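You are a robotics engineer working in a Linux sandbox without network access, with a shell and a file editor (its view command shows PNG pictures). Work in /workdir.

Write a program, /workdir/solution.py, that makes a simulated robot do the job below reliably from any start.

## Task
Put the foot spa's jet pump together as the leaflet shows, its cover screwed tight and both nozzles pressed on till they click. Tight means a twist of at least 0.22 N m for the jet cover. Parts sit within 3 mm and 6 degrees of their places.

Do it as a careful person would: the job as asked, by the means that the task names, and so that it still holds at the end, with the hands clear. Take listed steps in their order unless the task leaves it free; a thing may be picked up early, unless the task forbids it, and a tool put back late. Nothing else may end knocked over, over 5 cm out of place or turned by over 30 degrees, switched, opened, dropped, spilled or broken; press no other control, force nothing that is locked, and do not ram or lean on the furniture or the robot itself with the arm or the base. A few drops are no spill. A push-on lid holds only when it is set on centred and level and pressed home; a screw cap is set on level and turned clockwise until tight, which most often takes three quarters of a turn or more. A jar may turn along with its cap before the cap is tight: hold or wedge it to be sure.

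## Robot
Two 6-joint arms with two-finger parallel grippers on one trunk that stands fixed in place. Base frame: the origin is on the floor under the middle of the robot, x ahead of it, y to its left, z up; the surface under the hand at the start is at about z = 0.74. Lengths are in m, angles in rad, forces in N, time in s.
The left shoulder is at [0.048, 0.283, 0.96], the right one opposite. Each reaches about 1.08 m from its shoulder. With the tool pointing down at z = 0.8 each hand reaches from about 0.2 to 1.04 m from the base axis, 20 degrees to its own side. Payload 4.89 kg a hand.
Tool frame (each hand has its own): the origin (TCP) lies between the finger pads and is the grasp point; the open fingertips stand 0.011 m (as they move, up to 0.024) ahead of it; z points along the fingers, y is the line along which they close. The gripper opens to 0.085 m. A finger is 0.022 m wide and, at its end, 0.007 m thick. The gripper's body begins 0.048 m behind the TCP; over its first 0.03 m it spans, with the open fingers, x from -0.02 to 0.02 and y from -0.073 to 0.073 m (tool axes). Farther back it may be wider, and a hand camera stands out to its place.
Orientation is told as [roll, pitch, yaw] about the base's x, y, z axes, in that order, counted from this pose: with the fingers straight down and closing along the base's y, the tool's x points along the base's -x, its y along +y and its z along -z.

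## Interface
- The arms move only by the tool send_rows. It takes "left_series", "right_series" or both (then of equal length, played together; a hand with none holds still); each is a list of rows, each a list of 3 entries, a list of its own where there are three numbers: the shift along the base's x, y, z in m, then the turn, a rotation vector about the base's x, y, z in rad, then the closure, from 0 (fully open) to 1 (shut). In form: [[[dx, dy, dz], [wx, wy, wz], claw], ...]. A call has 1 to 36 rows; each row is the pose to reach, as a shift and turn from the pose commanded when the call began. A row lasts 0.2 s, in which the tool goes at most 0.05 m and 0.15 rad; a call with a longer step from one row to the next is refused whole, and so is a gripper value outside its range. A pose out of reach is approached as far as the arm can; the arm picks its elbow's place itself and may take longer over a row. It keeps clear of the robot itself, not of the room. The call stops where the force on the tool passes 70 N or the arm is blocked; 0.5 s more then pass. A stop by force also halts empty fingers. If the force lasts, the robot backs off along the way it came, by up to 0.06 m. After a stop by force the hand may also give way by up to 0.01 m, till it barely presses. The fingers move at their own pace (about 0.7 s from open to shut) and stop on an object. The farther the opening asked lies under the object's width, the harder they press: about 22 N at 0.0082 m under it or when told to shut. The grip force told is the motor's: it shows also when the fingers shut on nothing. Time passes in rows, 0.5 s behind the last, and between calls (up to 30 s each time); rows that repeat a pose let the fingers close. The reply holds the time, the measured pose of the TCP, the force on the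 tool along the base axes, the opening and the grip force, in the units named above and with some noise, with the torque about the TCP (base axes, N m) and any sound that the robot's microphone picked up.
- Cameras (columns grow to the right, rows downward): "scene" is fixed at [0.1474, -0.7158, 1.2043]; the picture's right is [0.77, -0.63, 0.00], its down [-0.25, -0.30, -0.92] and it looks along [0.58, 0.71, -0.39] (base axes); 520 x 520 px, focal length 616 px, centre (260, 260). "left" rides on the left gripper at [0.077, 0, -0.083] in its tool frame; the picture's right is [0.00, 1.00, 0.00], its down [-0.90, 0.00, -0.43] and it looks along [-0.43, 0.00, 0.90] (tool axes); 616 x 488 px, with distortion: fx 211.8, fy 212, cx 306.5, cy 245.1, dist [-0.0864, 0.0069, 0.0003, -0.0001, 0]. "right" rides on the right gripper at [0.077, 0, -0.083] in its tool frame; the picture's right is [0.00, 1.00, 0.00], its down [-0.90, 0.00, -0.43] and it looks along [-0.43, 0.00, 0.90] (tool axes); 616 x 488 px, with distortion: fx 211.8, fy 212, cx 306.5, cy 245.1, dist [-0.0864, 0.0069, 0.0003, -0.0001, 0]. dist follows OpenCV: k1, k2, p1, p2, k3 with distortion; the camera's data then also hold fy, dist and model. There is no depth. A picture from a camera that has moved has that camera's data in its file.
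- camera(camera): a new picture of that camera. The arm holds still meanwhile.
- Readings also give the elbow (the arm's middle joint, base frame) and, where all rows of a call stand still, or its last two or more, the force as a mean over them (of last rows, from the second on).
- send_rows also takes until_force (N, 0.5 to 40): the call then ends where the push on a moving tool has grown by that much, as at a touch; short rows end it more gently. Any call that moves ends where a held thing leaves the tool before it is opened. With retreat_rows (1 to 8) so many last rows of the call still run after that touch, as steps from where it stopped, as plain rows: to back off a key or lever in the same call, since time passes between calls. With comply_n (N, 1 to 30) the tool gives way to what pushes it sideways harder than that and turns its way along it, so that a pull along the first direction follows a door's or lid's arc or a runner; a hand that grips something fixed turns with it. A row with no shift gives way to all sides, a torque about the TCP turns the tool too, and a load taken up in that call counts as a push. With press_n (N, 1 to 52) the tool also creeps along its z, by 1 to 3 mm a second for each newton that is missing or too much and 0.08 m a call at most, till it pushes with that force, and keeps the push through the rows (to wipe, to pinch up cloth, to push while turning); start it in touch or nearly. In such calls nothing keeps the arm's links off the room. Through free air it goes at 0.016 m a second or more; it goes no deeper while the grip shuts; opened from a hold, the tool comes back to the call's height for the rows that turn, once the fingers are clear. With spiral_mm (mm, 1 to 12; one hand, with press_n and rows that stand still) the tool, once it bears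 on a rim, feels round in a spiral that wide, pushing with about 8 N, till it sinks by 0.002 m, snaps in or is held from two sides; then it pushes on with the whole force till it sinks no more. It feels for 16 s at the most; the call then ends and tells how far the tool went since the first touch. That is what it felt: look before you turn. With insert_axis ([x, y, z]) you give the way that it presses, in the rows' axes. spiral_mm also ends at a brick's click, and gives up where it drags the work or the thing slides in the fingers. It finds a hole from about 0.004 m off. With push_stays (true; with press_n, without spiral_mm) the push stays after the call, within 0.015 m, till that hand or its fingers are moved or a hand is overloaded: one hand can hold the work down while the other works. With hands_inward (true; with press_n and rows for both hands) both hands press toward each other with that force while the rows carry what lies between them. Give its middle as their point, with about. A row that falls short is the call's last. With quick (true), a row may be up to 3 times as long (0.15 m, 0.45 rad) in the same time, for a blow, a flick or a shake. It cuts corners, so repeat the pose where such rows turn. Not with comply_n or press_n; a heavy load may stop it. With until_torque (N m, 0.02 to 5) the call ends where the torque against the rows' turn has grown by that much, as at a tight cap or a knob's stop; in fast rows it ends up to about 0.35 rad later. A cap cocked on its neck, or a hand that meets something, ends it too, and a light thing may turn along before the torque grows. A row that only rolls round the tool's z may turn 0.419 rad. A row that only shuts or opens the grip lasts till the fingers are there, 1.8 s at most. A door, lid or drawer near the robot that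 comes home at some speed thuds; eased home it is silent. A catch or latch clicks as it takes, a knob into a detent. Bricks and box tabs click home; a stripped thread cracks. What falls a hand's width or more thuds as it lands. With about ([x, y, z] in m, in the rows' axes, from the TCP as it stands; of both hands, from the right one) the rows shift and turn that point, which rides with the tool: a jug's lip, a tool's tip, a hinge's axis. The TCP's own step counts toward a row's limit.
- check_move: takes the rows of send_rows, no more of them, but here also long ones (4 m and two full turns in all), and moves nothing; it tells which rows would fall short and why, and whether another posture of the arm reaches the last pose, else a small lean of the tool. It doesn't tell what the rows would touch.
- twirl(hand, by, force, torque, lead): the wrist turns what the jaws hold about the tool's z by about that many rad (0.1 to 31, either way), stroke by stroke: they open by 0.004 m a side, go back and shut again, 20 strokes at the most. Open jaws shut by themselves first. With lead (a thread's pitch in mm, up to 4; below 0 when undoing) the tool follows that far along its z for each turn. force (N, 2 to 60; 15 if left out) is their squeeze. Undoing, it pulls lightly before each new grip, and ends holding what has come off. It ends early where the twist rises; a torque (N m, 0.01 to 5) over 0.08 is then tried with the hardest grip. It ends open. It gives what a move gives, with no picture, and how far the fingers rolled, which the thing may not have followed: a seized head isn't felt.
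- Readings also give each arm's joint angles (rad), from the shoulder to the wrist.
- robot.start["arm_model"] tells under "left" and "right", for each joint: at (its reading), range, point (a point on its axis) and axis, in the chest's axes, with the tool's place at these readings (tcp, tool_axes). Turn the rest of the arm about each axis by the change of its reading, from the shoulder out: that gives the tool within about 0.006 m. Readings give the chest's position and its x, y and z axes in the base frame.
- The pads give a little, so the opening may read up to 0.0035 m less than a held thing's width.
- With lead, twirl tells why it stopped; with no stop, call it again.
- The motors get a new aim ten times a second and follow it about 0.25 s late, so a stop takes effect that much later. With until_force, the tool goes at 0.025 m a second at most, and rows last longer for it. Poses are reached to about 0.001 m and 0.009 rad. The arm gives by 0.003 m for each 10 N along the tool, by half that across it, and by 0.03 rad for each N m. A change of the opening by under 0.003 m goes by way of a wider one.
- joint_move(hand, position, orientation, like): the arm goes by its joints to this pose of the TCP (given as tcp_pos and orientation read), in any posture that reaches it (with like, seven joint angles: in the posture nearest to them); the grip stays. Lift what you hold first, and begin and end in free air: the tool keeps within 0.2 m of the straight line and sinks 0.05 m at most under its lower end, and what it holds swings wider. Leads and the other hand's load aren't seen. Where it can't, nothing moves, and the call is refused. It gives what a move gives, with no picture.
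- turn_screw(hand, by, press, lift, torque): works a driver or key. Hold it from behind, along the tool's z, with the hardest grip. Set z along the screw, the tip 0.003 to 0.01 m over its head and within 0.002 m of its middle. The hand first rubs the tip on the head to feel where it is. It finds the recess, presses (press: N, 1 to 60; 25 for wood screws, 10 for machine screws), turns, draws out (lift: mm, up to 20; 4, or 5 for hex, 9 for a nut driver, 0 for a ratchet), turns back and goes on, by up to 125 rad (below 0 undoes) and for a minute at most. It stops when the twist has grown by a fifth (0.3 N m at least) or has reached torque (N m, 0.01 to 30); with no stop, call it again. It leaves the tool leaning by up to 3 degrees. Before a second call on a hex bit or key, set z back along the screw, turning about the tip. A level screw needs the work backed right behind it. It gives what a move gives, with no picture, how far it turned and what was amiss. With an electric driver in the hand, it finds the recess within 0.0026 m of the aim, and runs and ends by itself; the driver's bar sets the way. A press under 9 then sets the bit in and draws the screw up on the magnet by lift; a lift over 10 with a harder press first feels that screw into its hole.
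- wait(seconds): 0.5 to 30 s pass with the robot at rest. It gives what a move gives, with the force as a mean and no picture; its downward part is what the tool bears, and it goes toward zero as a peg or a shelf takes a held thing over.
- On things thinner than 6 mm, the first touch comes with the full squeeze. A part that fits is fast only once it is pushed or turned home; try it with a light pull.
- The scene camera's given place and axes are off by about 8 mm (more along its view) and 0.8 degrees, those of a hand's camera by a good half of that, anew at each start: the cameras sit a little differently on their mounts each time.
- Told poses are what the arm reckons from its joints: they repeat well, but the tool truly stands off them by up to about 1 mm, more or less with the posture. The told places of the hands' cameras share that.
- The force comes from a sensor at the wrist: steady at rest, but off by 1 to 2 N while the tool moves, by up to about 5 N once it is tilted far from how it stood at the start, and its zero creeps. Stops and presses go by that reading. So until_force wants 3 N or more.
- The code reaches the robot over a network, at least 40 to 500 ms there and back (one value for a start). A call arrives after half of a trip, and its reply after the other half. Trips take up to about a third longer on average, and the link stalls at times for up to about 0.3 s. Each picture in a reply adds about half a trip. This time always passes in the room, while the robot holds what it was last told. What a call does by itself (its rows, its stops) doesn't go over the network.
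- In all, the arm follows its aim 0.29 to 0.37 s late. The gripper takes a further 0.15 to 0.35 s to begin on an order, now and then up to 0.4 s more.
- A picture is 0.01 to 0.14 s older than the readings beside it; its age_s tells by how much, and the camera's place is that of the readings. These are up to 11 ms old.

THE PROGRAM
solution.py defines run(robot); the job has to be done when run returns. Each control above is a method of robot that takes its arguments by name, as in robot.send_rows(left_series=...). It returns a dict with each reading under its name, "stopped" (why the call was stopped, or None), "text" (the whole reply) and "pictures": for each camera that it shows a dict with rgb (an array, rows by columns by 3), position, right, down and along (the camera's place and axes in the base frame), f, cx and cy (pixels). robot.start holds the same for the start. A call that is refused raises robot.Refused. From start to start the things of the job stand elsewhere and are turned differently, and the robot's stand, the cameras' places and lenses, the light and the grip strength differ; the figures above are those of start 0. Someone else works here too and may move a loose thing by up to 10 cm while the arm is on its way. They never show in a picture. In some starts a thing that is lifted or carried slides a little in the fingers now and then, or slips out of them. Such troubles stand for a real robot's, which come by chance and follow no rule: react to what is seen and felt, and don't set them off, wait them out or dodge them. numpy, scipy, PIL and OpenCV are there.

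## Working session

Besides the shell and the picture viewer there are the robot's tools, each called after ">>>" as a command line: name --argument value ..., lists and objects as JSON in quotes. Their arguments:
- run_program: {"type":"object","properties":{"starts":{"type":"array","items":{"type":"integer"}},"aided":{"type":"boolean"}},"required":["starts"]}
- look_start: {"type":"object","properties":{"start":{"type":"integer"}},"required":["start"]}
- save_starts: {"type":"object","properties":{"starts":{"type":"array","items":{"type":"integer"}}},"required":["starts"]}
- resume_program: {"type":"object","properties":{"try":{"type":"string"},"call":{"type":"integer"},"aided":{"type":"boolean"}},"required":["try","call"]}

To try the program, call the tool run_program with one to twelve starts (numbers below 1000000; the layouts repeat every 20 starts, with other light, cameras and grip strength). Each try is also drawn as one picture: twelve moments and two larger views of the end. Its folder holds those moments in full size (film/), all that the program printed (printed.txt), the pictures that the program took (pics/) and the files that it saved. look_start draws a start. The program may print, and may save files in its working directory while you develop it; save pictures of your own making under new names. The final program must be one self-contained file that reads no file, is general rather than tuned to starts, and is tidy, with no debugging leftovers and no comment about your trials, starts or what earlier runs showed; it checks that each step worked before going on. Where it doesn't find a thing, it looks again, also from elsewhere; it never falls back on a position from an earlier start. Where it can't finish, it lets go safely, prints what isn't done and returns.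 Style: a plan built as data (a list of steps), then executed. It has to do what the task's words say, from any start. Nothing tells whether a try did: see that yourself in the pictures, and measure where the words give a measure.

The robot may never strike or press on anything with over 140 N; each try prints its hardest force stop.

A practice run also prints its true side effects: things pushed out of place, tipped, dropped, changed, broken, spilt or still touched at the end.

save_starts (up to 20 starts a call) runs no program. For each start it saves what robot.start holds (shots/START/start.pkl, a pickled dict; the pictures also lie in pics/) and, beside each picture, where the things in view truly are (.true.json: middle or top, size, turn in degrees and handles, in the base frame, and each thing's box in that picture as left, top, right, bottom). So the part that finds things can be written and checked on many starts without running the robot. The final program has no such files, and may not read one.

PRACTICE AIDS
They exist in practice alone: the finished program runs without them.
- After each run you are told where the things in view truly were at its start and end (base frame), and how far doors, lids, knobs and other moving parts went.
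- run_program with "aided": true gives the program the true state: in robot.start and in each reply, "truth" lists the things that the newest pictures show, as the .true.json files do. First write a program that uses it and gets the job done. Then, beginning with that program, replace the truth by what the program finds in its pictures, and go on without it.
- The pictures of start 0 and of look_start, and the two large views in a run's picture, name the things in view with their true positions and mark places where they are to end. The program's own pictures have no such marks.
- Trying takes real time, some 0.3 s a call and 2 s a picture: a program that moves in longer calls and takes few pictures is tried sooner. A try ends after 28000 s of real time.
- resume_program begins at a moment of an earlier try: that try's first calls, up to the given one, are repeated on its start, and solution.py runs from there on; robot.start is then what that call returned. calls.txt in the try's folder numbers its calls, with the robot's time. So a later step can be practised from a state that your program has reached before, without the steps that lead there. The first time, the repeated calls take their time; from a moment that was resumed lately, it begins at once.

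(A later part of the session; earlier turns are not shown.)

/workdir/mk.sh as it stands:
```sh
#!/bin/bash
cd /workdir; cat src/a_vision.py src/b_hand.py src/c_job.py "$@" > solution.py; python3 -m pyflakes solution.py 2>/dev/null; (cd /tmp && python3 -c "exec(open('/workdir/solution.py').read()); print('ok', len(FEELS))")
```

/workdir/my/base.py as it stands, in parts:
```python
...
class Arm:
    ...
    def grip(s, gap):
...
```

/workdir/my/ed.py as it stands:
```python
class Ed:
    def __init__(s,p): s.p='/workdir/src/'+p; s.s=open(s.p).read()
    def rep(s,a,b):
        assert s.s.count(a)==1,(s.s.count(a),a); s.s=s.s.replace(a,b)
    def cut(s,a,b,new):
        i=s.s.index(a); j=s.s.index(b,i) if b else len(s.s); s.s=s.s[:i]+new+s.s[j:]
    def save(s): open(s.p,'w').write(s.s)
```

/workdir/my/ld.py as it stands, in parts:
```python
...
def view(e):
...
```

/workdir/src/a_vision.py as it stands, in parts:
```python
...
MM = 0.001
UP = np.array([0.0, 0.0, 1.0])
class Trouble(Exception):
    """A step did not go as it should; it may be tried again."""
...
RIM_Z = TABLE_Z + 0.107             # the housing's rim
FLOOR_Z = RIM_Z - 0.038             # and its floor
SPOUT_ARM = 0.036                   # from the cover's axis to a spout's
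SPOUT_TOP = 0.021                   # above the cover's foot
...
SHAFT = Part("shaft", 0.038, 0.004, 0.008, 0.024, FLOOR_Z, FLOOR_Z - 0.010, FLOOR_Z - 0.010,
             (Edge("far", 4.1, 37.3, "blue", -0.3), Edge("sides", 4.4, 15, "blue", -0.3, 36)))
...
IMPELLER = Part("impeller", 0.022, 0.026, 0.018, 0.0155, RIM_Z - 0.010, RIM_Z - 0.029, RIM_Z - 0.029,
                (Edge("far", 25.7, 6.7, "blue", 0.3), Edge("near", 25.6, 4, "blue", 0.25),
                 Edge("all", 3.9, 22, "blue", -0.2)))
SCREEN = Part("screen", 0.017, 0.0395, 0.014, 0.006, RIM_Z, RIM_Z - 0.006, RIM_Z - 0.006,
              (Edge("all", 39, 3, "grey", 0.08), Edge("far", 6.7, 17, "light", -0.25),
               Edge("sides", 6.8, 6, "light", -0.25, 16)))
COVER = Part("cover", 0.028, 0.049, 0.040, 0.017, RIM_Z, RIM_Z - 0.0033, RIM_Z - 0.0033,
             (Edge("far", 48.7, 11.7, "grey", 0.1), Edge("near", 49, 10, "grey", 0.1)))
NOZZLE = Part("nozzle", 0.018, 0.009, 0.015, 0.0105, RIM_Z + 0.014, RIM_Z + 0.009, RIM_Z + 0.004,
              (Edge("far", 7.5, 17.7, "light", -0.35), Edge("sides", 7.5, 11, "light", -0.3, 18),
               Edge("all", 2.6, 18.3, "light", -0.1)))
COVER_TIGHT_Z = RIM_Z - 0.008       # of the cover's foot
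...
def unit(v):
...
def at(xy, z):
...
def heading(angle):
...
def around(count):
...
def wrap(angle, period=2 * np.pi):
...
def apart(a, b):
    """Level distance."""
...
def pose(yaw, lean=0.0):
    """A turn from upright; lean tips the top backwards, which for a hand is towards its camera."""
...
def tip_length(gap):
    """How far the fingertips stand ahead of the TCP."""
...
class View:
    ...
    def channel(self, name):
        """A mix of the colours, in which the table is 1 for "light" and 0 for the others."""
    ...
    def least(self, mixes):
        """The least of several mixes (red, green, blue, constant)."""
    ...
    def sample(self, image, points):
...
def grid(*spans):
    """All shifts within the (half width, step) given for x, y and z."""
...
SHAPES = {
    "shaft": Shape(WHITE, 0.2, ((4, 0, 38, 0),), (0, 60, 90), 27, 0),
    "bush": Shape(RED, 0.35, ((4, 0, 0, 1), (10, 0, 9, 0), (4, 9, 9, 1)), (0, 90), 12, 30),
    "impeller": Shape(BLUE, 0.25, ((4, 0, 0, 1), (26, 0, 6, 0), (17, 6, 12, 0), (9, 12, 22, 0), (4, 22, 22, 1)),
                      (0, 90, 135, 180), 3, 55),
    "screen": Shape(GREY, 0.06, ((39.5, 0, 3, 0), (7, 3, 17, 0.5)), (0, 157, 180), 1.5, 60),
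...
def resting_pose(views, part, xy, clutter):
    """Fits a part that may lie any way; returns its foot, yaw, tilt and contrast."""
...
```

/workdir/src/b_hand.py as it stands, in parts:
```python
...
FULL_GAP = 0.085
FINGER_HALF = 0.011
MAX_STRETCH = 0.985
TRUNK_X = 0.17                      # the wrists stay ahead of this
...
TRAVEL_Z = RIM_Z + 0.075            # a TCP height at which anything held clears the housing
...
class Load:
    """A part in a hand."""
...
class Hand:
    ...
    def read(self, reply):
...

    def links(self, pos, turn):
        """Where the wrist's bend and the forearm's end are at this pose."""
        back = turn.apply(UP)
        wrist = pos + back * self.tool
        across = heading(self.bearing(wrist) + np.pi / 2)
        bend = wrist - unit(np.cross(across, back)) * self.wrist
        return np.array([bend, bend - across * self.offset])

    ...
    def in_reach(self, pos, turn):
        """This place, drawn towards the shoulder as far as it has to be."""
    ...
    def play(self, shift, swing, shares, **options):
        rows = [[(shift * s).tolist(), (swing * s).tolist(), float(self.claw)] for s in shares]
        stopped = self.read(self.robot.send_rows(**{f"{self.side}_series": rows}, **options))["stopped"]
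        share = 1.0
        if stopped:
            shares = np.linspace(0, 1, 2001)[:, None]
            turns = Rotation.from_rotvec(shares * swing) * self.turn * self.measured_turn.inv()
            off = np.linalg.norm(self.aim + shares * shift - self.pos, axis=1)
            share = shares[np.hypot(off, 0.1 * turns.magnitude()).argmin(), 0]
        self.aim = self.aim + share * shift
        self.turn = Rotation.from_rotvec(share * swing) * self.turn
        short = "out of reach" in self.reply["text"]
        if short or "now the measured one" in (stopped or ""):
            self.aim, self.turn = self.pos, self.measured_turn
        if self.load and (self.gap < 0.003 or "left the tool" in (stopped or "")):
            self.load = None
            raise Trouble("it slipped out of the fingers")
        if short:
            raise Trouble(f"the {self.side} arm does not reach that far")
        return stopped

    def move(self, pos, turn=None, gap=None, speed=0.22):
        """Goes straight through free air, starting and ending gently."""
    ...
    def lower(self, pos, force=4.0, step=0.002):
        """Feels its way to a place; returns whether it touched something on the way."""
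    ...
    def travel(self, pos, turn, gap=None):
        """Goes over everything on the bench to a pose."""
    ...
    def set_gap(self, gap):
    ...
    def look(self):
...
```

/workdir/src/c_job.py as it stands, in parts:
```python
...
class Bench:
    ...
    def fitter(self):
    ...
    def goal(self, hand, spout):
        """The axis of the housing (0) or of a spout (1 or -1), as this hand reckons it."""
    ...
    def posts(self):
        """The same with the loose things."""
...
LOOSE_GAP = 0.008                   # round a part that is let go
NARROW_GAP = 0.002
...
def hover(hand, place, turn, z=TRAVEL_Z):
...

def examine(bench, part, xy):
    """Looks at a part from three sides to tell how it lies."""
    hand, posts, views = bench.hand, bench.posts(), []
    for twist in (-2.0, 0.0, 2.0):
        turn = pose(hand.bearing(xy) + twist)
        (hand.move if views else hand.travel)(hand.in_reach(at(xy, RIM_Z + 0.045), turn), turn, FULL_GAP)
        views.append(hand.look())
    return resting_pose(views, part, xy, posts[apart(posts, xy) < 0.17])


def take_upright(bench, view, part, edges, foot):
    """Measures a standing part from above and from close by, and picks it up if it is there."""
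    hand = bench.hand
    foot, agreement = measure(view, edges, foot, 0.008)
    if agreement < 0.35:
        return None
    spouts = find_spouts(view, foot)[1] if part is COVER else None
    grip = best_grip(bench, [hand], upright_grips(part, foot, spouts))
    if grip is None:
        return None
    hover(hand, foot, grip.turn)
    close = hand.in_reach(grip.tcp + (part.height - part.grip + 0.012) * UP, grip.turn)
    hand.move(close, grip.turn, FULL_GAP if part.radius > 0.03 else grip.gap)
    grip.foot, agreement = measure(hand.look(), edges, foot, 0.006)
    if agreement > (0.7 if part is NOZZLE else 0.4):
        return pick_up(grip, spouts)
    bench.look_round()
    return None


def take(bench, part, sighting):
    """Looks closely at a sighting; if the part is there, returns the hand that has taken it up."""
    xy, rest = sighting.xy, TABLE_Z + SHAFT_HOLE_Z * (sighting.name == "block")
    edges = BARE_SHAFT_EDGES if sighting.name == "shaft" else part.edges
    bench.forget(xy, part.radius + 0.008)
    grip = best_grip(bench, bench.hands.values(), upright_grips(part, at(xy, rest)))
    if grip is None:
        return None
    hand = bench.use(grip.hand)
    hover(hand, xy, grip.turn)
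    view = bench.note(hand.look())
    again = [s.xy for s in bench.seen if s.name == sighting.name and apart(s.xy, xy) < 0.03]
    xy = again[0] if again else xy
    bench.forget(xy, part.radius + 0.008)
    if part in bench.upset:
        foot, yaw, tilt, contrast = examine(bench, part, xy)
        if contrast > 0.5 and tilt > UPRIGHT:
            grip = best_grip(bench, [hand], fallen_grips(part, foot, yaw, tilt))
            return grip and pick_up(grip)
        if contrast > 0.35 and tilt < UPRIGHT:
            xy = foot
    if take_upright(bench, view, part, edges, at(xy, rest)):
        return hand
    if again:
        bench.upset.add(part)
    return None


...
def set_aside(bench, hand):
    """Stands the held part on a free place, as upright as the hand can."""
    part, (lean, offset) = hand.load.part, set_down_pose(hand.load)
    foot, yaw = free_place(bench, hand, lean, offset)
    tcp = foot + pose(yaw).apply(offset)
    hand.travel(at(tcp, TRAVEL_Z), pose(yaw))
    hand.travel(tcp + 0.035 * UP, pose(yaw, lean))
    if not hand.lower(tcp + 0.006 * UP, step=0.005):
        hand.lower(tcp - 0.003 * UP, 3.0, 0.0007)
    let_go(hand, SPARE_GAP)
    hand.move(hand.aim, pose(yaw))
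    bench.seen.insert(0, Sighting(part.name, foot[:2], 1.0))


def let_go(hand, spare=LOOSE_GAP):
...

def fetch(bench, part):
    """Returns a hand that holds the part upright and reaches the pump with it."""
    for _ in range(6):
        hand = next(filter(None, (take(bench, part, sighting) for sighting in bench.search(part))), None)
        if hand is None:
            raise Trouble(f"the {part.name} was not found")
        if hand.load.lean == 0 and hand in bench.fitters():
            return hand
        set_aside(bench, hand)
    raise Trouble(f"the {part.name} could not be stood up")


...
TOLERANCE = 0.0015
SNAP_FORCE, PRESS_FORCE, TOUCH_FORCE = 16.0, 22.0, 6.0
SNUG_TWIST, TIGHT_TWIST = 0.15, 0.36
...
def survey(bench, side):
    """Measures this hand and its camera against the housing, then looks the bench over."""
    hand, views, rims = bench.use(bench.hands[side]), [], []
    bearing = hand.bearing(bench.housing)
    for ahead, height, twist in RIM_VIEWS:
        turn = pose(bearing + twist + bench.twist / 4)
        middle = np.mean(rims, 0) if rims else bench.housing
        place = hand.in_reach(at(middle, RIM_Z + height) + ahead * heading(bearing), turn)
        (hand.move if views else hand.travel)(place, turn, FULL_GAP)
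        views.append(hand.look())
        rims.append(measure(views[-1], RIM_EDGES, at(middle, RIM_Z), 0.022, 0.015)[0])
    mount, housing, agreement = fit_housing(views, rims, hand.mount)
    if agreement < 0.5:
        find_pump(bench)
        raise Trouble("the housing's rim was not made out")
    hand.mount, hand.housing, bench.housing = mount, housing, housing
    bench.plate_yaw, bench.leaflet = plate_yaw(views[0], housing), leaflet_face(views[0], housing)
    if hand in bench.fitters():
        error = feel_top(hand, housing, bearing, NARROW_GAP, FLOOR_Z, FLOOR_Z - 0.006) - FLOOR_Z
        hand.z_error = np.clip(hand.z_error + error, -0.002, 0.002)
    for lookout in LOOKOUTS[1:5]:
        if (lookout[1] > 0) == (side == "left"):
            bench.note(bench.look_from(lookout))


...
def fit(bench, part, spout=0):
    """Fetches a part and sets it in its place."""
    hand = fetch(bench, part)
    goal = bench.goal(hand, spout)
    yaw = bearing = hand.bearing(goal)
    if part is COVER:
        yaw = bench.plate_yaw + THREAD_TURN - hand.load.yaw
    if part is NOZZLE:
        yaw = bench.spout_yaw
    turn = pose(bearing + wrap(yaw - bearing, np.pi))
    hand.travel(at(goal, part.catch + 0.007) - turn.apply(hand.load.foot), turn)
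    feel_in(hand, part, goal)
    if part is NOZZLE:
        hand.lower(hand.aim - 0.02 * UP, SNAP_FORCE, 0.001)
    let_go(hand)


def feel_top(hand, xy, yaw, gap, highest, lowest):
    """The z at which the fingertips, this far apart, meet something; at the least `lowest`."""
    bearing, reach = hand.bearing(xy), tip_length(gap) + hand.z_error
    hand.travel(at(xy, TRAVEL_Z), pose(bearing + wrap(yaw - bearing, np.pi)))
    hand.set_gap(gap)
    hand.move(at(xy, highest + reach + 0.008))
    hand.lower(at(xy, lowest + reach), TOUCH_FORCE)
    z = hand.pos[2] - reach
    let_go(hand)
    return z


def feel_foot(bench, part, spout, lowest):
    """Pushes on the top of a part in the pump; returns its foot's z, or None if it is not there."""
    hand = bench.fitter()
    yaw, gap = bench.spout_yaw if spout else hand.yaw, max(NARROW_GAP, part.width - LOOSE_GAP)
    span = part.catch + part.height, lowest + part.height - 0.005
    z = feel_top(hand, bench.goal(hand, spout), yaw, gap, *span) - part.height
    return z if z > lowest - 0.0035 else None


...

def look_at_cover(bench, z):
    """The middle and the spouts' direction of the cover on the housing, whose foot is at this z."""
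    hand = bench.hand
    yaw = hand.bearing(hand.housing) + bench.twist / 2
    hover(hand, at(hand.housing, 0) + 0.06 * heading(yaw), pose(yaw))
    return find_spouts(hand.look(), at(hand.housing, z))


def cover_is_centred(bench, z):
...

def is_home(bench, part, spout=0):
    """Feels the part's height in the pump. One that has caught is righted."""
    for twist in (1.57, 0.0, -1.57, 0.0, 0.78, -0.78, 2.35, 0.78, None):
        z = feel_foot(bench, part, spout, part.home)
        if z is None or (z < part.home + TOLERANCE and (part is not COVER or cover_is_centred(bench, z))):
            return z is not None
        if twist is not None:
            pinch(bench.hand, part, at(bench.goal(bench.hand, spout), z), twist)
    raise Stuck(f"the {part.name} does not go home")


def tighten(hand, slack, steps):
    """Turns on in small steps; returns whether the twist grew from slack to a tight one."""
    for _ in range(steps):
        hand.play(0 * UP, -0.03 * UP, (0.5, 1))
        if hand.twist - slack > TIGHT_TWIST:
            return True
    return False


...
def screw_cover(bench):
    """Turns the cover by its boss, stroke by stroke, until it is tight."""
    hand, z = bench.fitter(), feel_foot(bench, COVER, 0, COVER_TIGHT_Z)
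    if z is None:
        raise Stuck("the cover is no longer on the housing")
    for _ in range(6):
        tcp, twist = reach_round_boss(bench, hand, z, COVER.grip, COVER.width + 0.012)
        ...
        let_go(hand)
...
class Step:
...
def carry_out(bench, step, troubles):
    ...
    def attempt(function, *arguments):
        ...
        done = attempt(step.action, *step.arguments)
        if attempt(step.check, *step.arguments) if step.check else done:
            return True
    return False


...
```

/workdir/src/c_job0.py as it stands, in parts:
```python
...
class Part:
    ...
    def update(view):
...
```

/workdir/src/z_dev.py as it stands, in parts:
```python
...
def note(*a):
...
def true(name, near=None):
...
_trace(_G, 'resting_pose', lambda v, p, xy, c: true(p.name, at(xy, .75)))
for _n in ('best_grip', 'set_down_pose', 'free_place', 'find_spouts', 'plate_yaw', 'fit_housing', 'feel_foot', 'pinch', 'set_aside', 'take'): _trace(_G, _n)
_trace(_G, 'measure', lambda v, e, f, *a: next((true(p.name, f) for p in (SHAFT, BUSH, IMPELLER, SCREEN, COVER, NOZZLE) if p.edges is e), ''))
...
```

View /workdir/my/a.png

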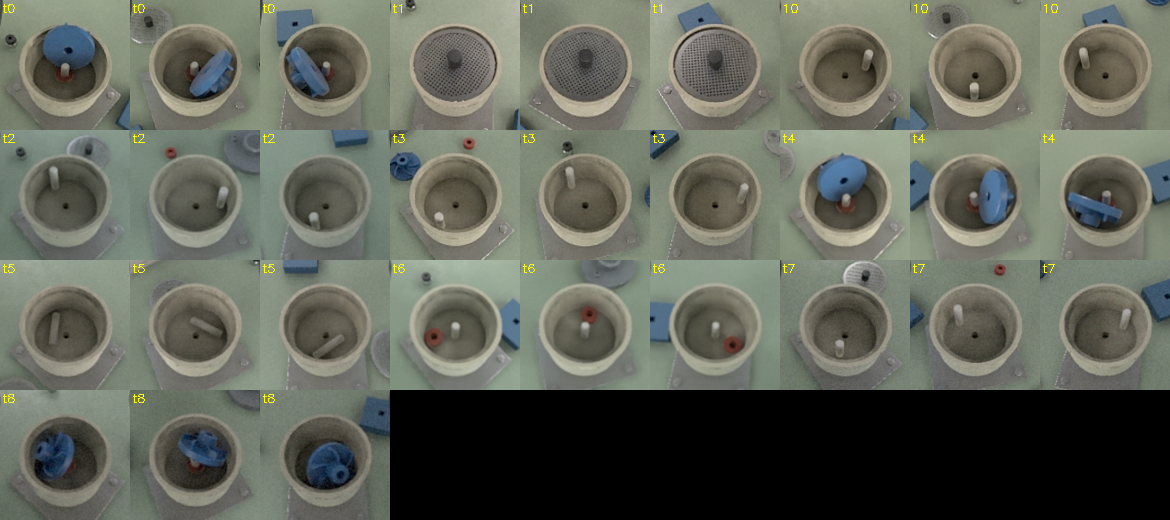

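```bash
cd /workdir && cp -r src src_bak1 && python3 - <<'E'
exec(open('/workdir/my/ed.py').read())
e=Ed('a_vision.py')
e.s+='''

def stray_mask(view, part):
    """Where the picture has the look that this part has in the pump's shade, from 0 to 1."""
    light = cv2.GaussianBlur(view.channel("light"), (0, 0), 1.0) + 0.02
    if part is SHAFT:
        level = cv2.morphologyEx(light, cv2.MORPH_TOPHAT, np.ones((19, 19))) / light / 0.12
    elif part is NOZZLE:
        level = 1 + (0.45 - light) / 0.15
    else:
        level = view.least(SHAPES[part.name].mixes) / light / 0.5
    return np.clip(level - 0.5, 0, 1)


def stray_footprint(views, part, places, heights):
    """Of these places those that a stray part covers, and the z at which the views agree on that."""
    masks = [stray_mask(view, part) for view in views]
    points = places + heights[:, None, None] * UP
    covered = np.nan_to_num([view.sample(mask, points) for view, mask in zip(views, masks)]).min(0)
    level = covered.sum(1).argmax()
    places = places[covered[level] > 0.5]
    return places[(apart(places[:, None], places) < 0.004).sum(1) > 10], heights[level]
'''
e.save()
e=Ed('c_job.py')
e.cut('def examine(','def take_upright','''def three_views(hand, place, ahead=0.0):
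    """Pictures from three sides, with the TCP this far beyond the place."""
    views = []
    for twist in (-2.0, 0.0, 2.0):
        yaw = hand.bearing(place) + twist
        tcp = hand.in_reach(place + ahead * heading(yaw), pose(yaw))
        (hand.move if views else hand.travel)(tcp, pose(yaw), FULL_GAP)
        views.append(hand.look())
    return views


''')
e.rep('''        foot, yaw, tilt, contrast = examine(bench, part, xy)
''','''        views, posts = three_views(hand, at(xy, RIM_Z + 0.045)), bench.posts()
        foot, yaw, tilt, contrast = resting_pose(views, part, xy, posts[apart(posts, xy) < 0.17])
''')
e.rep('hand.travel(tcp + 0.035 * UP, pose(yaw, lean))','hand.travel(tcp + 0.055 * UP, pose(yaw, lean))')
e.rep('''def fetch(bench, part):
    """Returns a hand that holds the part upright and reaches the pump with it."""
''','''def lift_out(bench, part):
    """Takes to the table what the hand at work has just gripped in the pump, if anything."""
    hand = bench.hand
    if hand.gap < EMPTY_GAP:
        return let_go(hand)
    bench.upset.add(part)
    hand.load = Load(part, -tip_length(hand.gap) * UP, 0.0, 0.0)
    hand.move(at(hand.aim, TRAVEL_Z), speed=0.05)
    set_aside(bench, hand)


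def relief(bench, part, places):
    """How high the pump stands at these places before this part is fitted."""
    middle, *spouts = (apart(places, bench.goal(bench.hand, spout * (part is NOZZLE))) for spout in (0, 1, -1))
    if part is NOZZLE:
        raised = (middle < COVER.width / 2 + MM) | (np.minimum(*spouts) < NOZZLE.radius + MM)
        return np.where(raised, COVER_TIGHT_Z + COVER.height, COVER_TIGHT_Z + 0.012)
    return np.where((middle > BORE) | (middle < SHAFT.radius * (part is not SHAFT)), RIM_Z, FLOOR_Z)


def stray_grip(bench, part, footprint):
    """The middle, yaw and gap with which the fingers get deepest round a footprint, and how deep."""
    grips, bearing = [], bench.hand.bearing(bench.housing)
    for twist, shift in product(wrap(around(24) / 2, np.pi), np.arange(-0.01, 0.011, 0.002)):
        turn = pose(bearing + twist)
        x, y, _ = turn.inv().apply(footprint).T
        between = y[abs(x - x.mean() - shift) < FINGER_HALF + MM]
        if len(between):
            middle = np.array([x.mean() + shift, (between.min() + between.max()) / 2, 0])
            gap = min(FULL_GAP, np.ptp(between) + LOOSE_GAP)
            finger = FINGER_SECTION + (0, gap / 2, 0)
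            depth = relief(bench, part, turn.apply(middle + np.vstack([finger, -finger]))).max()
            grips.append((2 * depth + gap + 2 * abs(shift) + 0.004 * abs(twist - bench.twist),
                          turn.apply(middle), bearing + twist, gap, depth))
    return min(grips, key=lambda grip: grip[0])[1:]


def fish_out(bench, part):
    """Looks whether the part has fallen into the pump or onto its cover, and takes it out if so."""
    hand = bench.fitter()
    radius, lowest = (COVER.radius, COVER_TIGHT_Z + 0.016) if part is NOZZLE else (BORE, FLOOR_Z + 0.004)
    places = at(hand.housing, 0) + grid((radius, 0.0015), (radius, 0.0015), (0, 1))
    places = places[(apart(places, hand.housing) < radius - MM) & (relief(bench, part, places) < lowest)]
    for _ in range(6):
        views = three_views(hand, at(hand.housing, RIM_Z + 0.055), 0.04)
        footprint, z = stray_footprint(views, part, places, lowest + np.arange(0, 0.034, 0.002))
        if len(footprint) < 8:
            return
        middle, yaw, gap, depth = stray_grip(bench, part, footprint)
        if depth > z + 0.02 and part is not IMPELLER:
            roll_inward(hand, footprint.mean(0))
            continue
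        hand.travel(at(middle, TRAVEL_Z), pose(yaw))
        hand.set_gap(gap)
        hand.lower(at(middle, depth + tip_length(gap) - 0.006), 3.0)
        hand.move(hand.aim + (tip_length(part.width) - tip_length(gap) + 0.0015) * UP)
        hand.set_gap(0)
        bench.setbacks += 1
        lift_out(bench, part)


def roll_inward(hand, place):
    """Rolls something that lies against the housing's wall towards the middle, under the fingertips."""
    outward = unit(at(place[:2] - hand.housing, 0))
    tcp = at(hand.housing, FLOOR_Z + tip_length(NARROW_GAP)) + 0.021 * outward
    hand.travel(at(tcp, TRAVEL_Z), hand.level(tcp, np.arctan2(outward[1], outward[0])))
    hand.set_gap(NARROW_GAP)
    hand.lower(tcp, 3.0)
    hand.move(hand.aim - 0.001 * UP)
    hand.move(hand.aim - np.clip(2 * (0.031 - apart(place, hand.housing)), 0.008, 0.025) * outward, speed=0.01)
    let_go(hand, 0.0)


def fetch(bench, part):
    """Returns a hand that holds the part upright and reaches the pump with it."""
    if part in bench.upset and part.radius < BORE:
        fish_out(bench, part)
''')
e.rep('''    turn = pose(bearing + wrap(yaw - bearing, np.pi))
''','''    turn = hand.level(goal, yaw)
''')
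e.rep('yaw = bearing = hand.bearing(goal)','yaw = hand.bearing(goal)')
e.rep('''    bearing, reach = hand.bearing(xy), tip_length(gap) + hand.z_error
    hand.travel(at(xy, TRAVEL_Z), pose(bearing + wrap(yaw - bearing, np.pi)))
    hand.set_gap(gap)
    hand.move(at(xy, highest + reach + 0.008))
''','''    reach = tip_length(gap) + hand.z_error
    hand.travel(at(xy, TRAVEL_Z), hand.level(xy, yaw))
    hand.set_gap(gap)
''')
e.rep('def feel_top(hand, xy, yaw, gap, highest, lowest)','def feel_top(hand, xy, yaw, gap, lowest)')
e.rep('NARROW_GAP, FLOOR_Z, FLOOR_Z - 0.006','NARROW_GAP, FLOOR_Z - 0.006')
e.cut('def feel_foot(','def look_at_cover','''def feel_foot(bench, part, spout=0):
    """Touches the top of a part in the pump; returns its foot's z, or None if nothing is there."""
    hand = bench.fitter()
    yaw, gap = bench.spout_yaw if spout else hand.yaw, max(NARROW_GAP, part.width - LOOSE_GAP)
    empty = {SCREEN: IMPELLER.home + IMPELLER.height + 0.002,
             COVER: RIM_Z + 0.003}.get(part, part.home + part.height - 0.002)
    z = feel_top(hand, bench.goal(hand, spout), yaw, gap, empty - 0.003)
    return z - part.height if z > empty else None


def pinch(hand, part, foot, twist):
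    """Centres and rights a part that has caught, by a grip at its top."""
    turn = pose(hand.bearing(foot) + twist)
    tcp = foot + (part.height + tip_length(part.width) - 0.006) * UP
    hand.travel(at(tcp, TRAVEL_Z), turn)
    hand.set_gap(FULL_GAP if part.radius > BORE else part.width + 2 * LOOSE_GAP)
    hand.lower(tcp)
    hand.set_gap(0)
    if part is NOZZLE:
        hand.lower(hand.aim - 0.02 * UP, PRESS_FORCE, 0.001)


''')
e.cut('def is_home(','def tighten(','''def is_home(bench, part, spout=0):
    """Feels the part's height in the pump. One that has caught is righted, or else taken out again."""
    for twist in PINCHES:
        z = feel_foot(bench, part, spout)
        if z is None:
            return False
        if abs(z - part.home) < TOLERANCE and (part is not COVER or cover_is_centred(bench, z)):
            return True
        z = z if z > part.home - 0.003 else part.catch
        pinch(bench.hand, part, at(bench.goal(bench.hand, spout), z), twist)
        if twist == PINCHES[-1]:
            lift_out(bench, part)
        let_go(bench.hand)
    return False


''')
e.rep('''SNAP_FORCE, PRESS_FORCE''','''PINCHES = (1.57, 0.0, 0.78, -0.78, 0.1)     # twists of the wrist
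SNAP_FORCE, PRESS_FORCE''')
e.s=e.s.replace('feel_foot(bench, COVER, 0, COVER_TIGHT_Z)','feel_foot(bench, COVER)')
e.rep('''        if attempt(step.check, *step.arguments) if step.check else done:
            return True
''','''        if attempt(step.check, *step.arguments) if step.check else done:
            return True
        bench.upset.update(step.arguments)
''')
e.save()
e=Ed('b_hand.py')
e.rep('''FINGER_HALF = 0.011
''','''EMPTY_GAP = 0.003                   # fingers that shut further hold nothing
FINGER_HALF = 0.011
FINGER_SECTION = MM * np.array([(x, y, 0) for y, half in ((0, 11), (7, 11), (13, 7))
                                for x in np.linspace(-half, half, 5)])
''')
e.rep('self.gap < 0.003','self.gap < EMPTY_GAP')
e.rep('''    def links(self''','''    def level(self, place, yaw):
        """The hand straight down with this yaw or the opposite one, whichever suits the wrist there."""
        bearing = self.bearing(place)
        return pose(bearing + wrap(yaw - bearing, np.pi))

    def links(self''')
e.save()
e=Ed('a_vision.py'); e.rep('''SPOUT_ARM = 0.036 ''','''BORE = 0.0355                       # its inner radius
SPOUT_ARM = 0.036 '''); e.save()
e=Ed('z_dev.py'); e.rep("'free_place', ","'free_place', 'stray_footprint', 'stray_grip', 'roll_inward', 'lift_out', "); e.save()
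E
cat > src/x_in.py <<'E'

# fault injection: drop each part once over the pump
_fetch = fetch; _DONE = set()
def fetch(bench, part):
    hand = _fetch(bench, part); key = _STATE['step'].text
    if key in _DONE: return hand
    _DONE.add(key); rng = np.random.default_rng(int(hand.pos[0] * 1e5))
    d = rng.uniform(*{COVER: (.004, .018), NOZZLE: (.03, .038)}.get(part, (.003, .028))) * heading(rng.uniform(0, 7))
    b = hand.bearing(hand.housing); hand.travel(at(hand.housing, TRAVEL_Z - .02 * (part is NOZZLE)) + d, pose(b, rng.choice([0, .25]) * (part is SHAFT or part is NOZZLE))); hand.set_gap(hand.gap + .02)
    hover(hand, at(hand.housing, 0) + .06 * heading(b), pose(b)); hand.look()
    t = true(part.name, at(hand.housing, .86) + d); note('LANDED', part.name, t and (np.round((t[0] - at(hand.housing, FLOOR_Z)) * 1e3), t[1:]))
    raise Trouble('drop')
E
./mk.sh src/z_dev.py src/x_in.py
```

```text
ok 40
```

>>> run_program --starts '[1,2,3,5,6]' --aided true

```text
start 1: the program ran to its end; ended at 3771 s after 1626 calls; force stops 0; side effects: none; picture: runs/022_start1/film.png
truly, at the start (base frame, m): ceramic shaft middle [0.546, 0.113, 0.765], turned -98.0 degrees; thrust bush middle [0.607, 0.38, 0.744], turned 48.0 degrees; impeller middle [0.784, 0.25, 0.751], turned -108.0 degrees; hair screen middle [0.659, -0.134, 0.748], turned -138.0 degrees; jet cover middle [0.695, -0.304, 0.754], turned 173.0 degrees; jet nozzle middle [0.529, -0.254, 0.749], turned -89.0 degrees; jet nozzle middle [0.749, -0.095, 0.749], turned -107.0 degrees; drying block middle [0.546, 0.113, 0.749], turned -98.0 degrees
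truly, at the end (base frame, m): thrust bush middle [0.657, 0.059, 0.814], turned -9.0 degrees; impeller middle [0.661, 0.077, 0.835], turned 177.0 degrees; hair screen middle [0.659, -0.134, 0.748], turned -138.0 degrees; jet cover middle [0.695, -0.304, 0.754], turned 173.0 degrees; jet nozzle middle [0.529, -0.254, 0.749], turned -89.0 degrees; jet nozzle middle [0.749, -0.095, 0.749], turned -107.0 degrees
Trouble at 'stand the shaft in the housing': drop
Trouble at 'slide the thrust bush onto the shaft': drop
Trouble at 'slide the thrust bush onto the shaft': the left arm did not get where it was sent (stopped in row 3 (left hand): the held thing left the tool; the commanded pose is now the measured one)
Trouble at 'slide the impeller onto the shaft': drop
Trouble at 'slide the impeller onto the shaft': it slipped out of the fingers
Trouble at 'slide the impeller onto the shaft': the impeller was not found
Trouble at 'slide the impeller onto the shaft': the impeller was not found
Trouble at 'slide the impeller onto the shaft': the impeller was not found
Trouble at 'slide the impeller onto the shaft': the impeller was not found
Trouble at 'slide the impeller onto the shaft': the impeller was not found
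Trouble at 'slide the impeller onto the shaft': the impeller was not found
Trouble at 'slide the impeller onto the shaft': the impeller was not found
Not done: slide the impeller onto the shaft; lay the hair screen on its ledge; set the jet cover on; screw the jet cover tight; press the first nozzle on; press the second nozzle on; take the hands clear

start 2: the program ran to its end; ended at 2664 s after 1253 calls; force stops 0; side effects: none; picture: runs/022_start2/film.png
truly, at the start (base frame, m): ceramic shaft middle [0.775, 0.241, 0.765], turned -74.0 degrees; thrust bush middle [0.894, 0.065, 0.744], turned 30.0 degrees; impeller middle [0.607, 0.105, 0.751], turned 168.0 degrees; hair screen middle [0.64, -0.012, 0.748], turned 5.0 degrees; jet cover middle [0.856, -0.073, 0.754], turned 43.0 degrees; jet nozzle middle [0.733, -0.084, 0.749], turned 26.0 degrees; jet nozzle middle [0.792, -0.215, 0.749], turned 108.0 degrees; drying block middle [0.775, 0.241, 0.749], turned -74.0 degrees
truly, at the end (base frame, m): ceramic shaft middle [0.756, 0.059, 0.819], turned -23.0 degrees; thrust bush middle [0.776, 0.072, 0.814], turned 53.0 degrees; impeller middle [0.755, 0.059, 0.827], turned 108.0 degrees; hair screen middle [0.64, -0.012, 0.748], turned 5.0 degrees; jet cover middle [0.856, -0.073, 0.754], turned 43.0 degrees; jet nozzle middle [0.733, -0.084, 0.749], turned 26.0 degrees; jet nozzle middle [0.792, -0.215, 0.749], turned 108.0 degrees
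Trouble at 'stand the shaft in the housing': drop
Trouble at 'stand the shaft in the housing': the left arm did not get where it was sent (stopped in row 11 (left hand): the held thing left the tool; the commanded pose is now the measured one)
Trouble at 'stand the shaft in the housing': the left arm did not get where it was sent (stopped in row 3 (left hand): the held thing left the tool; the commanded pose is now the measured one)
Trouble at 'stand the shaft in the housing': the left arm did not get where it was sent (stopped in row 3 (left hand): the held thing left the tool; the commanded pose is now the measured one)
Trouble at 'slide the thrust bush onto the shaft': drop
Trouble at 'slide the impeller onto the shaft': drop
Trouble at 'slide the impeller onto the shaft': the impeller was not found
Trouble at 'slide the impeller onto the shaft': the impeller was not found
Trouble at 'slide the impeller onto the shaft': the impeller was not found
Trouble at 'slide the impeller onto the shaft': the impeller was not found
Trouble at 'slide the impeller onto the shaft': the impeller was not found
Trouble at 'slide the impeller onto the shaft': the impeller was not found
Trouble at 'slide the impeller onto the shaft': the impeller was not found
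Not done: slide the impeller onto the shaft; lay the hair screen on its ledge; set the jet cover on; screw the jet cover tight; press the first nozzle on; press the second nozzle on; take the hands clear

start 3: the program ran to its end; ended at 1710 s after 756 calls; force stops 0; side effects: none; picture: runs/022_start3/film.png
truly, at the start (base frame, m): ceramic shaft middle [0.58, 0.239, 0.765], turned -124.0 degrees; thrust bush middle [0.602, 0.019, 0.744], turned 91.0 degrees; impeller middle [0.712, -0.014, 0.751], turned 170.0 degrees; hair screen middle [0.806, 0.277, 0.748], turned 132.0 degrees; jet cover middle [0.669, -0.122, 0.754], turned 73.0 degrees; jet nozzle middle [0.835, 0.105, 0.749], turned 56.0 degrees; jet nozzle middle [0.766, -0.122, 0.749], turned 73.0 degrees; drying block middle [0.58, 0.239, 0.749], turned -124.0 degrees
truly, at the end (base frame, m): ceramic shaft middle [0.707, 0.11, 0.818], turned 112.0 degrees; thrust bush middle [0.722, 0.084, 0.819], turned 31.0 degrees; impeller middle [0.712, -0.014, 0.751], turned 170.0 degrees; hair screen middle [0.806, 0.277, 0.748], turned 132.0 degrees; jet cover middle [0.669, -0.122, 0.754], turned 73.0 degrees; jet nozzle middle [0.835, 0.105, 0.749], turned 56.0 degrees; jet nozzle middle [0.766, -0.122, 0.749], turned 73.0 degrees; pleated filter middle [0.652, -0.895, 0.751], turned -90.0 degrees
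Trouble at 'stand the shaft in the housing': drop
Trouble at 'stand the shaft in the housing': the left arm did not get where it was sent (stopped in row 3 (left hand): the held thing left the tool; the commanded pose is now the measured one)
Trouble at 'slide the thrust bush onto the shaft': drop
Trouble at 'slide the thrust bush onto the shaft': the left arm did not get where it was sent (stopped in row 3 (left hand): the held thing left the tool; the commanded pose is now the measured one)
Trouble at 'slide the thrust bush onto the shaft': the bush was not found
Trouble at 'slide the thrust bush onto the shaft': the right arm did not get where it was sent (stopped in row 3 (right hand): the held thing left the tool; the commanded pose is now the measured one)
Trouble at 'slide the thrust bush onto the shaft': the right arm did not get where it was sent (stopped in row 4 (right hand): the held thing left the tool; the commanded pose is now the measured one)
Trouble at 'slide the thrust bush onto the shaft': the right arm did not get where it was sent (stopped in row 3 (right hand): the held thing left the tool; the commanded pose is now the measured one)
Trouble at 'slide the thrust bush onto the shaft': the right arm did not get where it was sent (stopped in row 3 (right hand): the held thing left the tool; the commanded pose is now the measured one)
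Trouble at 'slide the thrust bush onto the shaft': the right arm did not get where it was sent (stopped in row 3 (right hand): the held thing left the tool; the commanded pose is now the measured one)
Not done: slide the thrust bush onto the shaft; slide the impeller onto the shaft; lay the hair screen on its ledge; set the jet cover on; screw the jet cover tight; press the first nozzle on; press the second nozzle on; take the hands clear

start 5: the program ran to its end; ended at 3125 s after 1387 calls; force stops 0; side effects: none; picture: runs/022_start5/film.png
truly, at the start (base frame, m): ceramic shaft middle [0.666, 0.135, 0.765], turned -92.0 degrees; thrust bush middle [0.657, 0.203, 0.744], turned 137.0 degrees; impeller middle [0.823, 0.209, 0.751], turned -131.0 degrees; hair screen middle [0.81, -0.044, 0.748], turned -80.0 degrees; jet cover middle [0.761, -0.349, 0.754], turned 52.0 degrees; jet nozzle middle [0.815, -0.21, 0.749], turned 25.0 degrees; jet nozzle middle [0.57, -0.22, 0.749], turned 158.0 degrees; drying block middle [0.666, 0.135, 0.749], turned -92.0 degrees
truly, at the end (base frame, m): jet cover middle [0.707, -0.04, 0.853], turned 87.0 degrees; jet nozzle middle [0.731, -0.008, 0.86], turned -123.0 degrees; jet nozzle middle [0.705, -0.076, 0.86], turned -61.0 degrees
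Trouble at 'stand the shaft in the housing': drop
Trouble at 'stand the shaft in the housing': the left arm did not get where it was sent (stopped in row 3 (left hand): the held thing left the tool; the commanded pose is now the measured one)
Trouble at 'stand the shaft in the housing': the left arm did not get where it was sent (stopped in row 3 (left hand): the held thing left the tool; the commanded pose is now the measured one)
Trouble at 'stand the shaft in the housing': the left arm did not get where it was sent (stopped in row 3 (left hand): the held thing left the tool; the commanded pose is now the measured one)
Trouble at 'stand the shaft in the housing': the fingers did not close on the part
Trouble at 'slide the thrust bush onto the shaft': drop
Trouble at 'slide the thrust bush onto the shaft': the left arm did not get where it was sent (stopped in row 3 (left hand): the held thing left the tool; the commanded pose is now the measured one)
Trouble at 'slide the thrust bush onto the shaft': the left arm did not get where it was sent (stopped in row 3 (left hand): the held thing left the tool; the commanded pose is now the measured one)
Trouble at 'slide the impeller onto the shaft': drop
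Trouble at 'slide the impeller onto the shaft': it slipped out of the fingers
Trouble at 'slide the impeller onto the shaft': the impeller was not found
Trouble at 'lay the hair screen on its ledge': drop
Trouble at 'set the jet cover on': it slipped out of the fingers
Trouble at 'press the first nozzle on': drop
Trouble at 'press the second nozzle on': drop
The jet pump is assembled.

start 6: the program ran to its end; ended at 2911 s after 1321 calls; force stops 0; side effects: none; picture: runs/022_start6/film.png
truly, at the start (base frame, m): ceramic shaft middle [0.558, 0.139, 0.765], turned -86.0 degrees; thrust bush middle [0.65, 0.392, 0.744], turned 87.0 degrees; impeller middle [0.804, 0.295, 0.751], turned -127.0 degrees; hair screen middle [0.752, -0.119, 0.748], turned 132.0 degrees; jet cover middle [0.797, 0.023, 0.754], turned -53.0 degrees; jet nozzle middle [0.612, -0.018, 0.749], turned 73.0 degrees; jet nozzle middle [0.69, -0.303, 0.749], turned 97.0 degrees; drying block middle [0.558, 0.139, 0.749], turned -86.0 degrees
truly, at the end (base frame, m): ceramic shaft middle [0.657, 0.109, 0.818], turned -23.0 degrees; thrust bush middle [0.657, 0.11, 0.813], turned 3.0 degrees; impeller middle [0.639, 0.125, 0.834], turned -127.0 degrees; hair screen middle [0.731, -0.126, 0.748], turned 27.0 degrees; jet cover middle [0.786, 0.177, 0.754], turned -164.0 degrees; jet nozzle middle [0.612, -0.018, 0.749], turned 73.0 degrees; jet nozzle middle [0.69, -0.303, 0.749], turned 97.0 degrees; pleated filter middle [0.602, -0.895, 0.751], turned -90.0 degrees; fan duct middle [0.732, -0.885, 0.781], turned -90.0 degrees
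Trouble at 'stand the shaft in the housing': drop
Trouble at 'stand the shaft in the housing': the fingers met something on their way down
Trouble at 'slide the thrust bush onto the shaft': drop
Trouble at 'slide the impeller onto the shaft': drop
Trouble at 'lay the hair screen on its ledge': drop
Trouble at 'set the jet cover on': drop
Trouble at 'set the jet cover on': the right arm did not get where it was sent (None)
Trouble at 'set the jet cover on': the cover has turned over, and is too wide to be gripped like that
Trouble at 'set the jet cover on': the cover has turned over, and is too wide to be gripped like that
Trouble at 'set the jet cover on': the cover has turned over, and is too wide to be gripped like that
Trouble at 'set the jet cover on': the cover has turned over, and is too wide to be gripped like that
Trouble at 'set the jet cover on': the cover has turned over, and is too wide to be gripped like that
Trouble at 'set the jet cover on': the cover has turned over, and is too wide to be gripped like that
Trouble at 'set the jet cover on': the cover has turned over, and is too wide to be gripped like that
Not done: set the jet cover on; screw the jet cover tight; press the first nozzle on; press the second nozzle on; take the hands clear
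```

```bash
cd /workdir && cat > my/sum3.sh <<'E'
for d in /workdir/runs/$1*; do echo "--- ${d##*/}"; grep "LANDED\|stray_\|roll_in\|lift_out\|!!\|SLIP\|feel_foot" $d/notes.txt | sed -E 's/stray_footprint.*-> \(/fp /; s/stray_grip.*\] /grip /; s/feel_foot \(\. (\w+).*->/\1/; s/lift_out.*/out/; s/roll_in.*/roll/; s/^[0-9]+ //' | tr '\n' ';' | sed 's/LANDED/\n/g' | cut -c1-${2:-330}; echo; done
E
bash my/sum3.sh 022
```

```text
--- 022_start1

 shaft ([16 13 19] (-102 0));shaft None ;fp arr(33, 3) 0.843) ;grip 0.6979 0.0166 0.809) ;out;fp [] 0.843) ;shaft 0.7989 ;
 bush ([10 -25 4] (-70 0));bush None ;fp arr(146, 3) 0.815) ;grip 0.8288 0.0274 0.847) ;!! roll;bush None ;fp arr(158, 3) 0.817) ;grip -1.135 0.0288 0.809) ;out;fp [] 0.813) ;bush 0.809 ;
 impeller ([13 -19 25] (-142 90));impeller 0.8372 ;impeller 0.8371 ;impeller 0.8373 ;impeller 0.8267 ;impeller 0.8272 ;SLIP impeller dt 2.4 way [-0.0002 -0.0008 0.0501] to pump 0.0019 shift [0 0 0.0548];!! out;fp arr(579, 3) 0.829) ;grip -1.527 0.0458 0.847) ;out;fp arr(574, 3) 0.829) ;grip -0.8729 0.0449 0.847) ;out;fp arr(576,

--- 022_start2

 shaft ([21 14 4] (-136 90));shaft None ;fp arr(95, 3) 0.815) ;grip -0.8292 0.0149 0.847) ;!! roll;shaft None ;fp arr(132, 3) 0.815) ;grip -0.8292 0.0168 0.847) ;!! roll;shaft None ;fp arr(282, 3) 0.813) ;grip -0.8292 0.0331 0.847) ;roll;fp arr(304, 3) 0.813) ;grip 1.134 0.042 0.847) ;!! roll;shaft None ;fp arr(233, 3) 0.813) ;g
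 bush ([18 10 4] (53 0));bush 0.8087 ;
 impeller ([-2 -1 18] (102 9));impeller None ;fp arr(792, 3) 0.823) ;grip -1.484 0.0566 0.847) ;out;fp arr(787, 3) 0.823) ;grip 1.134 0.0585 0.847) ;out;fp arr(783, 3) 0.823) ;grip -1.615 0.0565 0.847) ;out;fp arr(789, 3) 0.821) ;grip -0.3056 0.0569 0.847) ;out;fp arr(785, 3) 0.823) ;grip 0.8725 0.0573 0.847) ;out;fp arr(785, 3)

--- 022_start3

 shaft ([11 -1 4] (-107 90));shaft None ;fp arr(275, 3) 0.813) ;grip 1.05 0.0447 0.847) ;!! roll;shaft None ;fp arr(286, 3) 0.813) ;grip -0.1284 0.0175 0.809) ;out;fp [] 0.813) ;shaft 0.7988 ;
 bush ([15 -24 10] (39 90));bush None ;fp arr(85, 3) 0.821) ;grip -1.83 0.0236 0.847) ;roll;fp arr(84, 3) 0.821) ;grip -1.83 0.0232 0.847) ;roll;fp arr(85, 3) 0.819) ;grip -1.83 0.0232 0.847) ;roll;fp arr(76, 3) 0.819) ;grip -1.83 0.0221 0.847) ;roll;fp arr(82, 3) 0.821) ;grip -1.83 0.0239 0.847) ;roll;fp arr(70, 3) 0.821) ;grip

--- 022_start5

 shaft ([-17 5 4] (-34 90));shaft None ;fp arr(134, 3) 0.813) ;grip 0.9909 0.0164 0.847) ;!! roll;shaft None ;fp arr(314, 3) 0.813) ;grip -2.02 0.0345 0.847) ;roll;fp arr(131, 3) 0.813) ;grip -1.889 0.017 0.847) ;!! roll;shaft None ;fp arr(367, 3) 0.813) ;grip -1.758 0.0364 0.847) ;!! roll;shaft None ;fp arr(247, 3) 0.813) ;grip
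 bush ([-10 -25 4] (64 0));bush None ;fp arr(122, 3) 0.817) ;grip -1.627 0.0264 0.847) ;!! roll;bush None ;fp arr(125, 3) 0.817) ;grip 0.9909 0.0276 0.847) ;!! roll;bush None ;fp arr(128, 3) 0.817) ;grip -2.02 0.0268 0.809) ;out;fp [] 0.813) ;bush 0.8088 ;
 impeller ([-12 5 27] (-116 66));impeller 0.8367 ;impeller 0.8259 ;impeller 0.8292 ;impeller 0.8264 ;impeller 0.8273 ;SLIP impeller dt 2.4 way [-0.001 0.0013 0.0491] to pump 0.0021 shift [0 0 0.0533];!! out;fp arr(569, 3) 0.829) ;grip -2.02 0.0464 0.847) ;out;fp arr(570, 3) 0.825) ;grip 0.7291 0.0431 0.847) ;out;fp arr(566, 3) 0
 screen ([19 1 47] (40 0));screen 0.8324 ;screen 0.8327 ;screen 0.8321 ;screen 0.8311 ;screen 0.8461 ;out;screen 0.841 ;SLIP cover dt 3.7 way [-0.0001 0 0.1422] to pump 0.3129 shift [0 0 0.1278];cover None ;cover 0.8437 ;cover 0.8436 ;cover 0.8392 ;
 nozzle ([-30 -13 51] (125 0));nozzle None ;fp arr(120, 3) 0.861) ;grip 0.3511 0.0239 0.851) ;out;fp arr(11, 3) 0.863) ;grip -1.22 0.0127 0.867) ;out;fp arr(10, 3) 0.863) ;grip 0.3511 0.0122 0.867) ;out;fp arr(11, 3) 0.861) ;grip 0.7438 0.0101 0.867) ;out;fp arr(11, 3) 0.863) ;grip -0.827 0.0123 0.867) ;out;fp arr(13, 3) 0.863) 
 nozzle ([25 34 51] (-123 90));nozzle None ;fp arr(246, 3) 0.861) ;grip 0.2056 0.0426 0.851) ;out;fp arr(243, 3) 0.861) ;grip -1.234 0.035 0.867) ;out;fp arr(228, 3) 0.861) ;grip 0.2056 0.0409 0.851) ;out;fp arr(227, 3) 0.861) ;grip 0.2056 0.0426 0.851) ;out;fp arr(224, 3) 0.861) ;grip 0.2056 0.0409 0.851) ;out;fp arr(215, 3) 0.

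--- 022_start6

 shaft ([13 5 19] (-110 0));shaft 0.8088 ;shaft None ;fp arr(196, 3) 0.813) ;grip -0.1478 0.0323 0.847) ;roll;fp arr(199, 3) 0.813) ;grip -0.1478 0.0334 0.847) ;roll;fp arr(136, 3) 0.815) ;grip -0.4096 0.0253 0.847) ;roll;fp arr(151, 3) 0.813) ;grip -0.4096 0.0251 0.847) ;roll;fp arr(195, 3) 0.813) ;grip -0.4096 0.0286 0.847) ;r
 bush ([-21 12 10] (52 90));bush None ;fp arr(82, 3) 0.823) ;grip -0.5405 0.0255 0.809) ;out;fp [] 0.813) ;bush 0.8085 ;
 impeller ([-19 14 31] (-118 109));impeller 0.8179 ;
 screen ([-1 0 48] (56 51));screen 0.8483 ;screen 0.8491 ;screen 0.8474 ;screen 0.8734 ;screen 0.8425 ;
 cover ([129 67 -55] (-164 180));cover 0.8599 ;cover 0.8316 ;cover 0.8607 ;cover 0.836 ;cover 0.864 ;!! set_aside (. right) the right arm did not get where it was sent (None);!! out;!! set_aside (. right) the right arm did not get where it was sent (None);!! set_aside (. right) the right arm did not get where it was sent (None);
```

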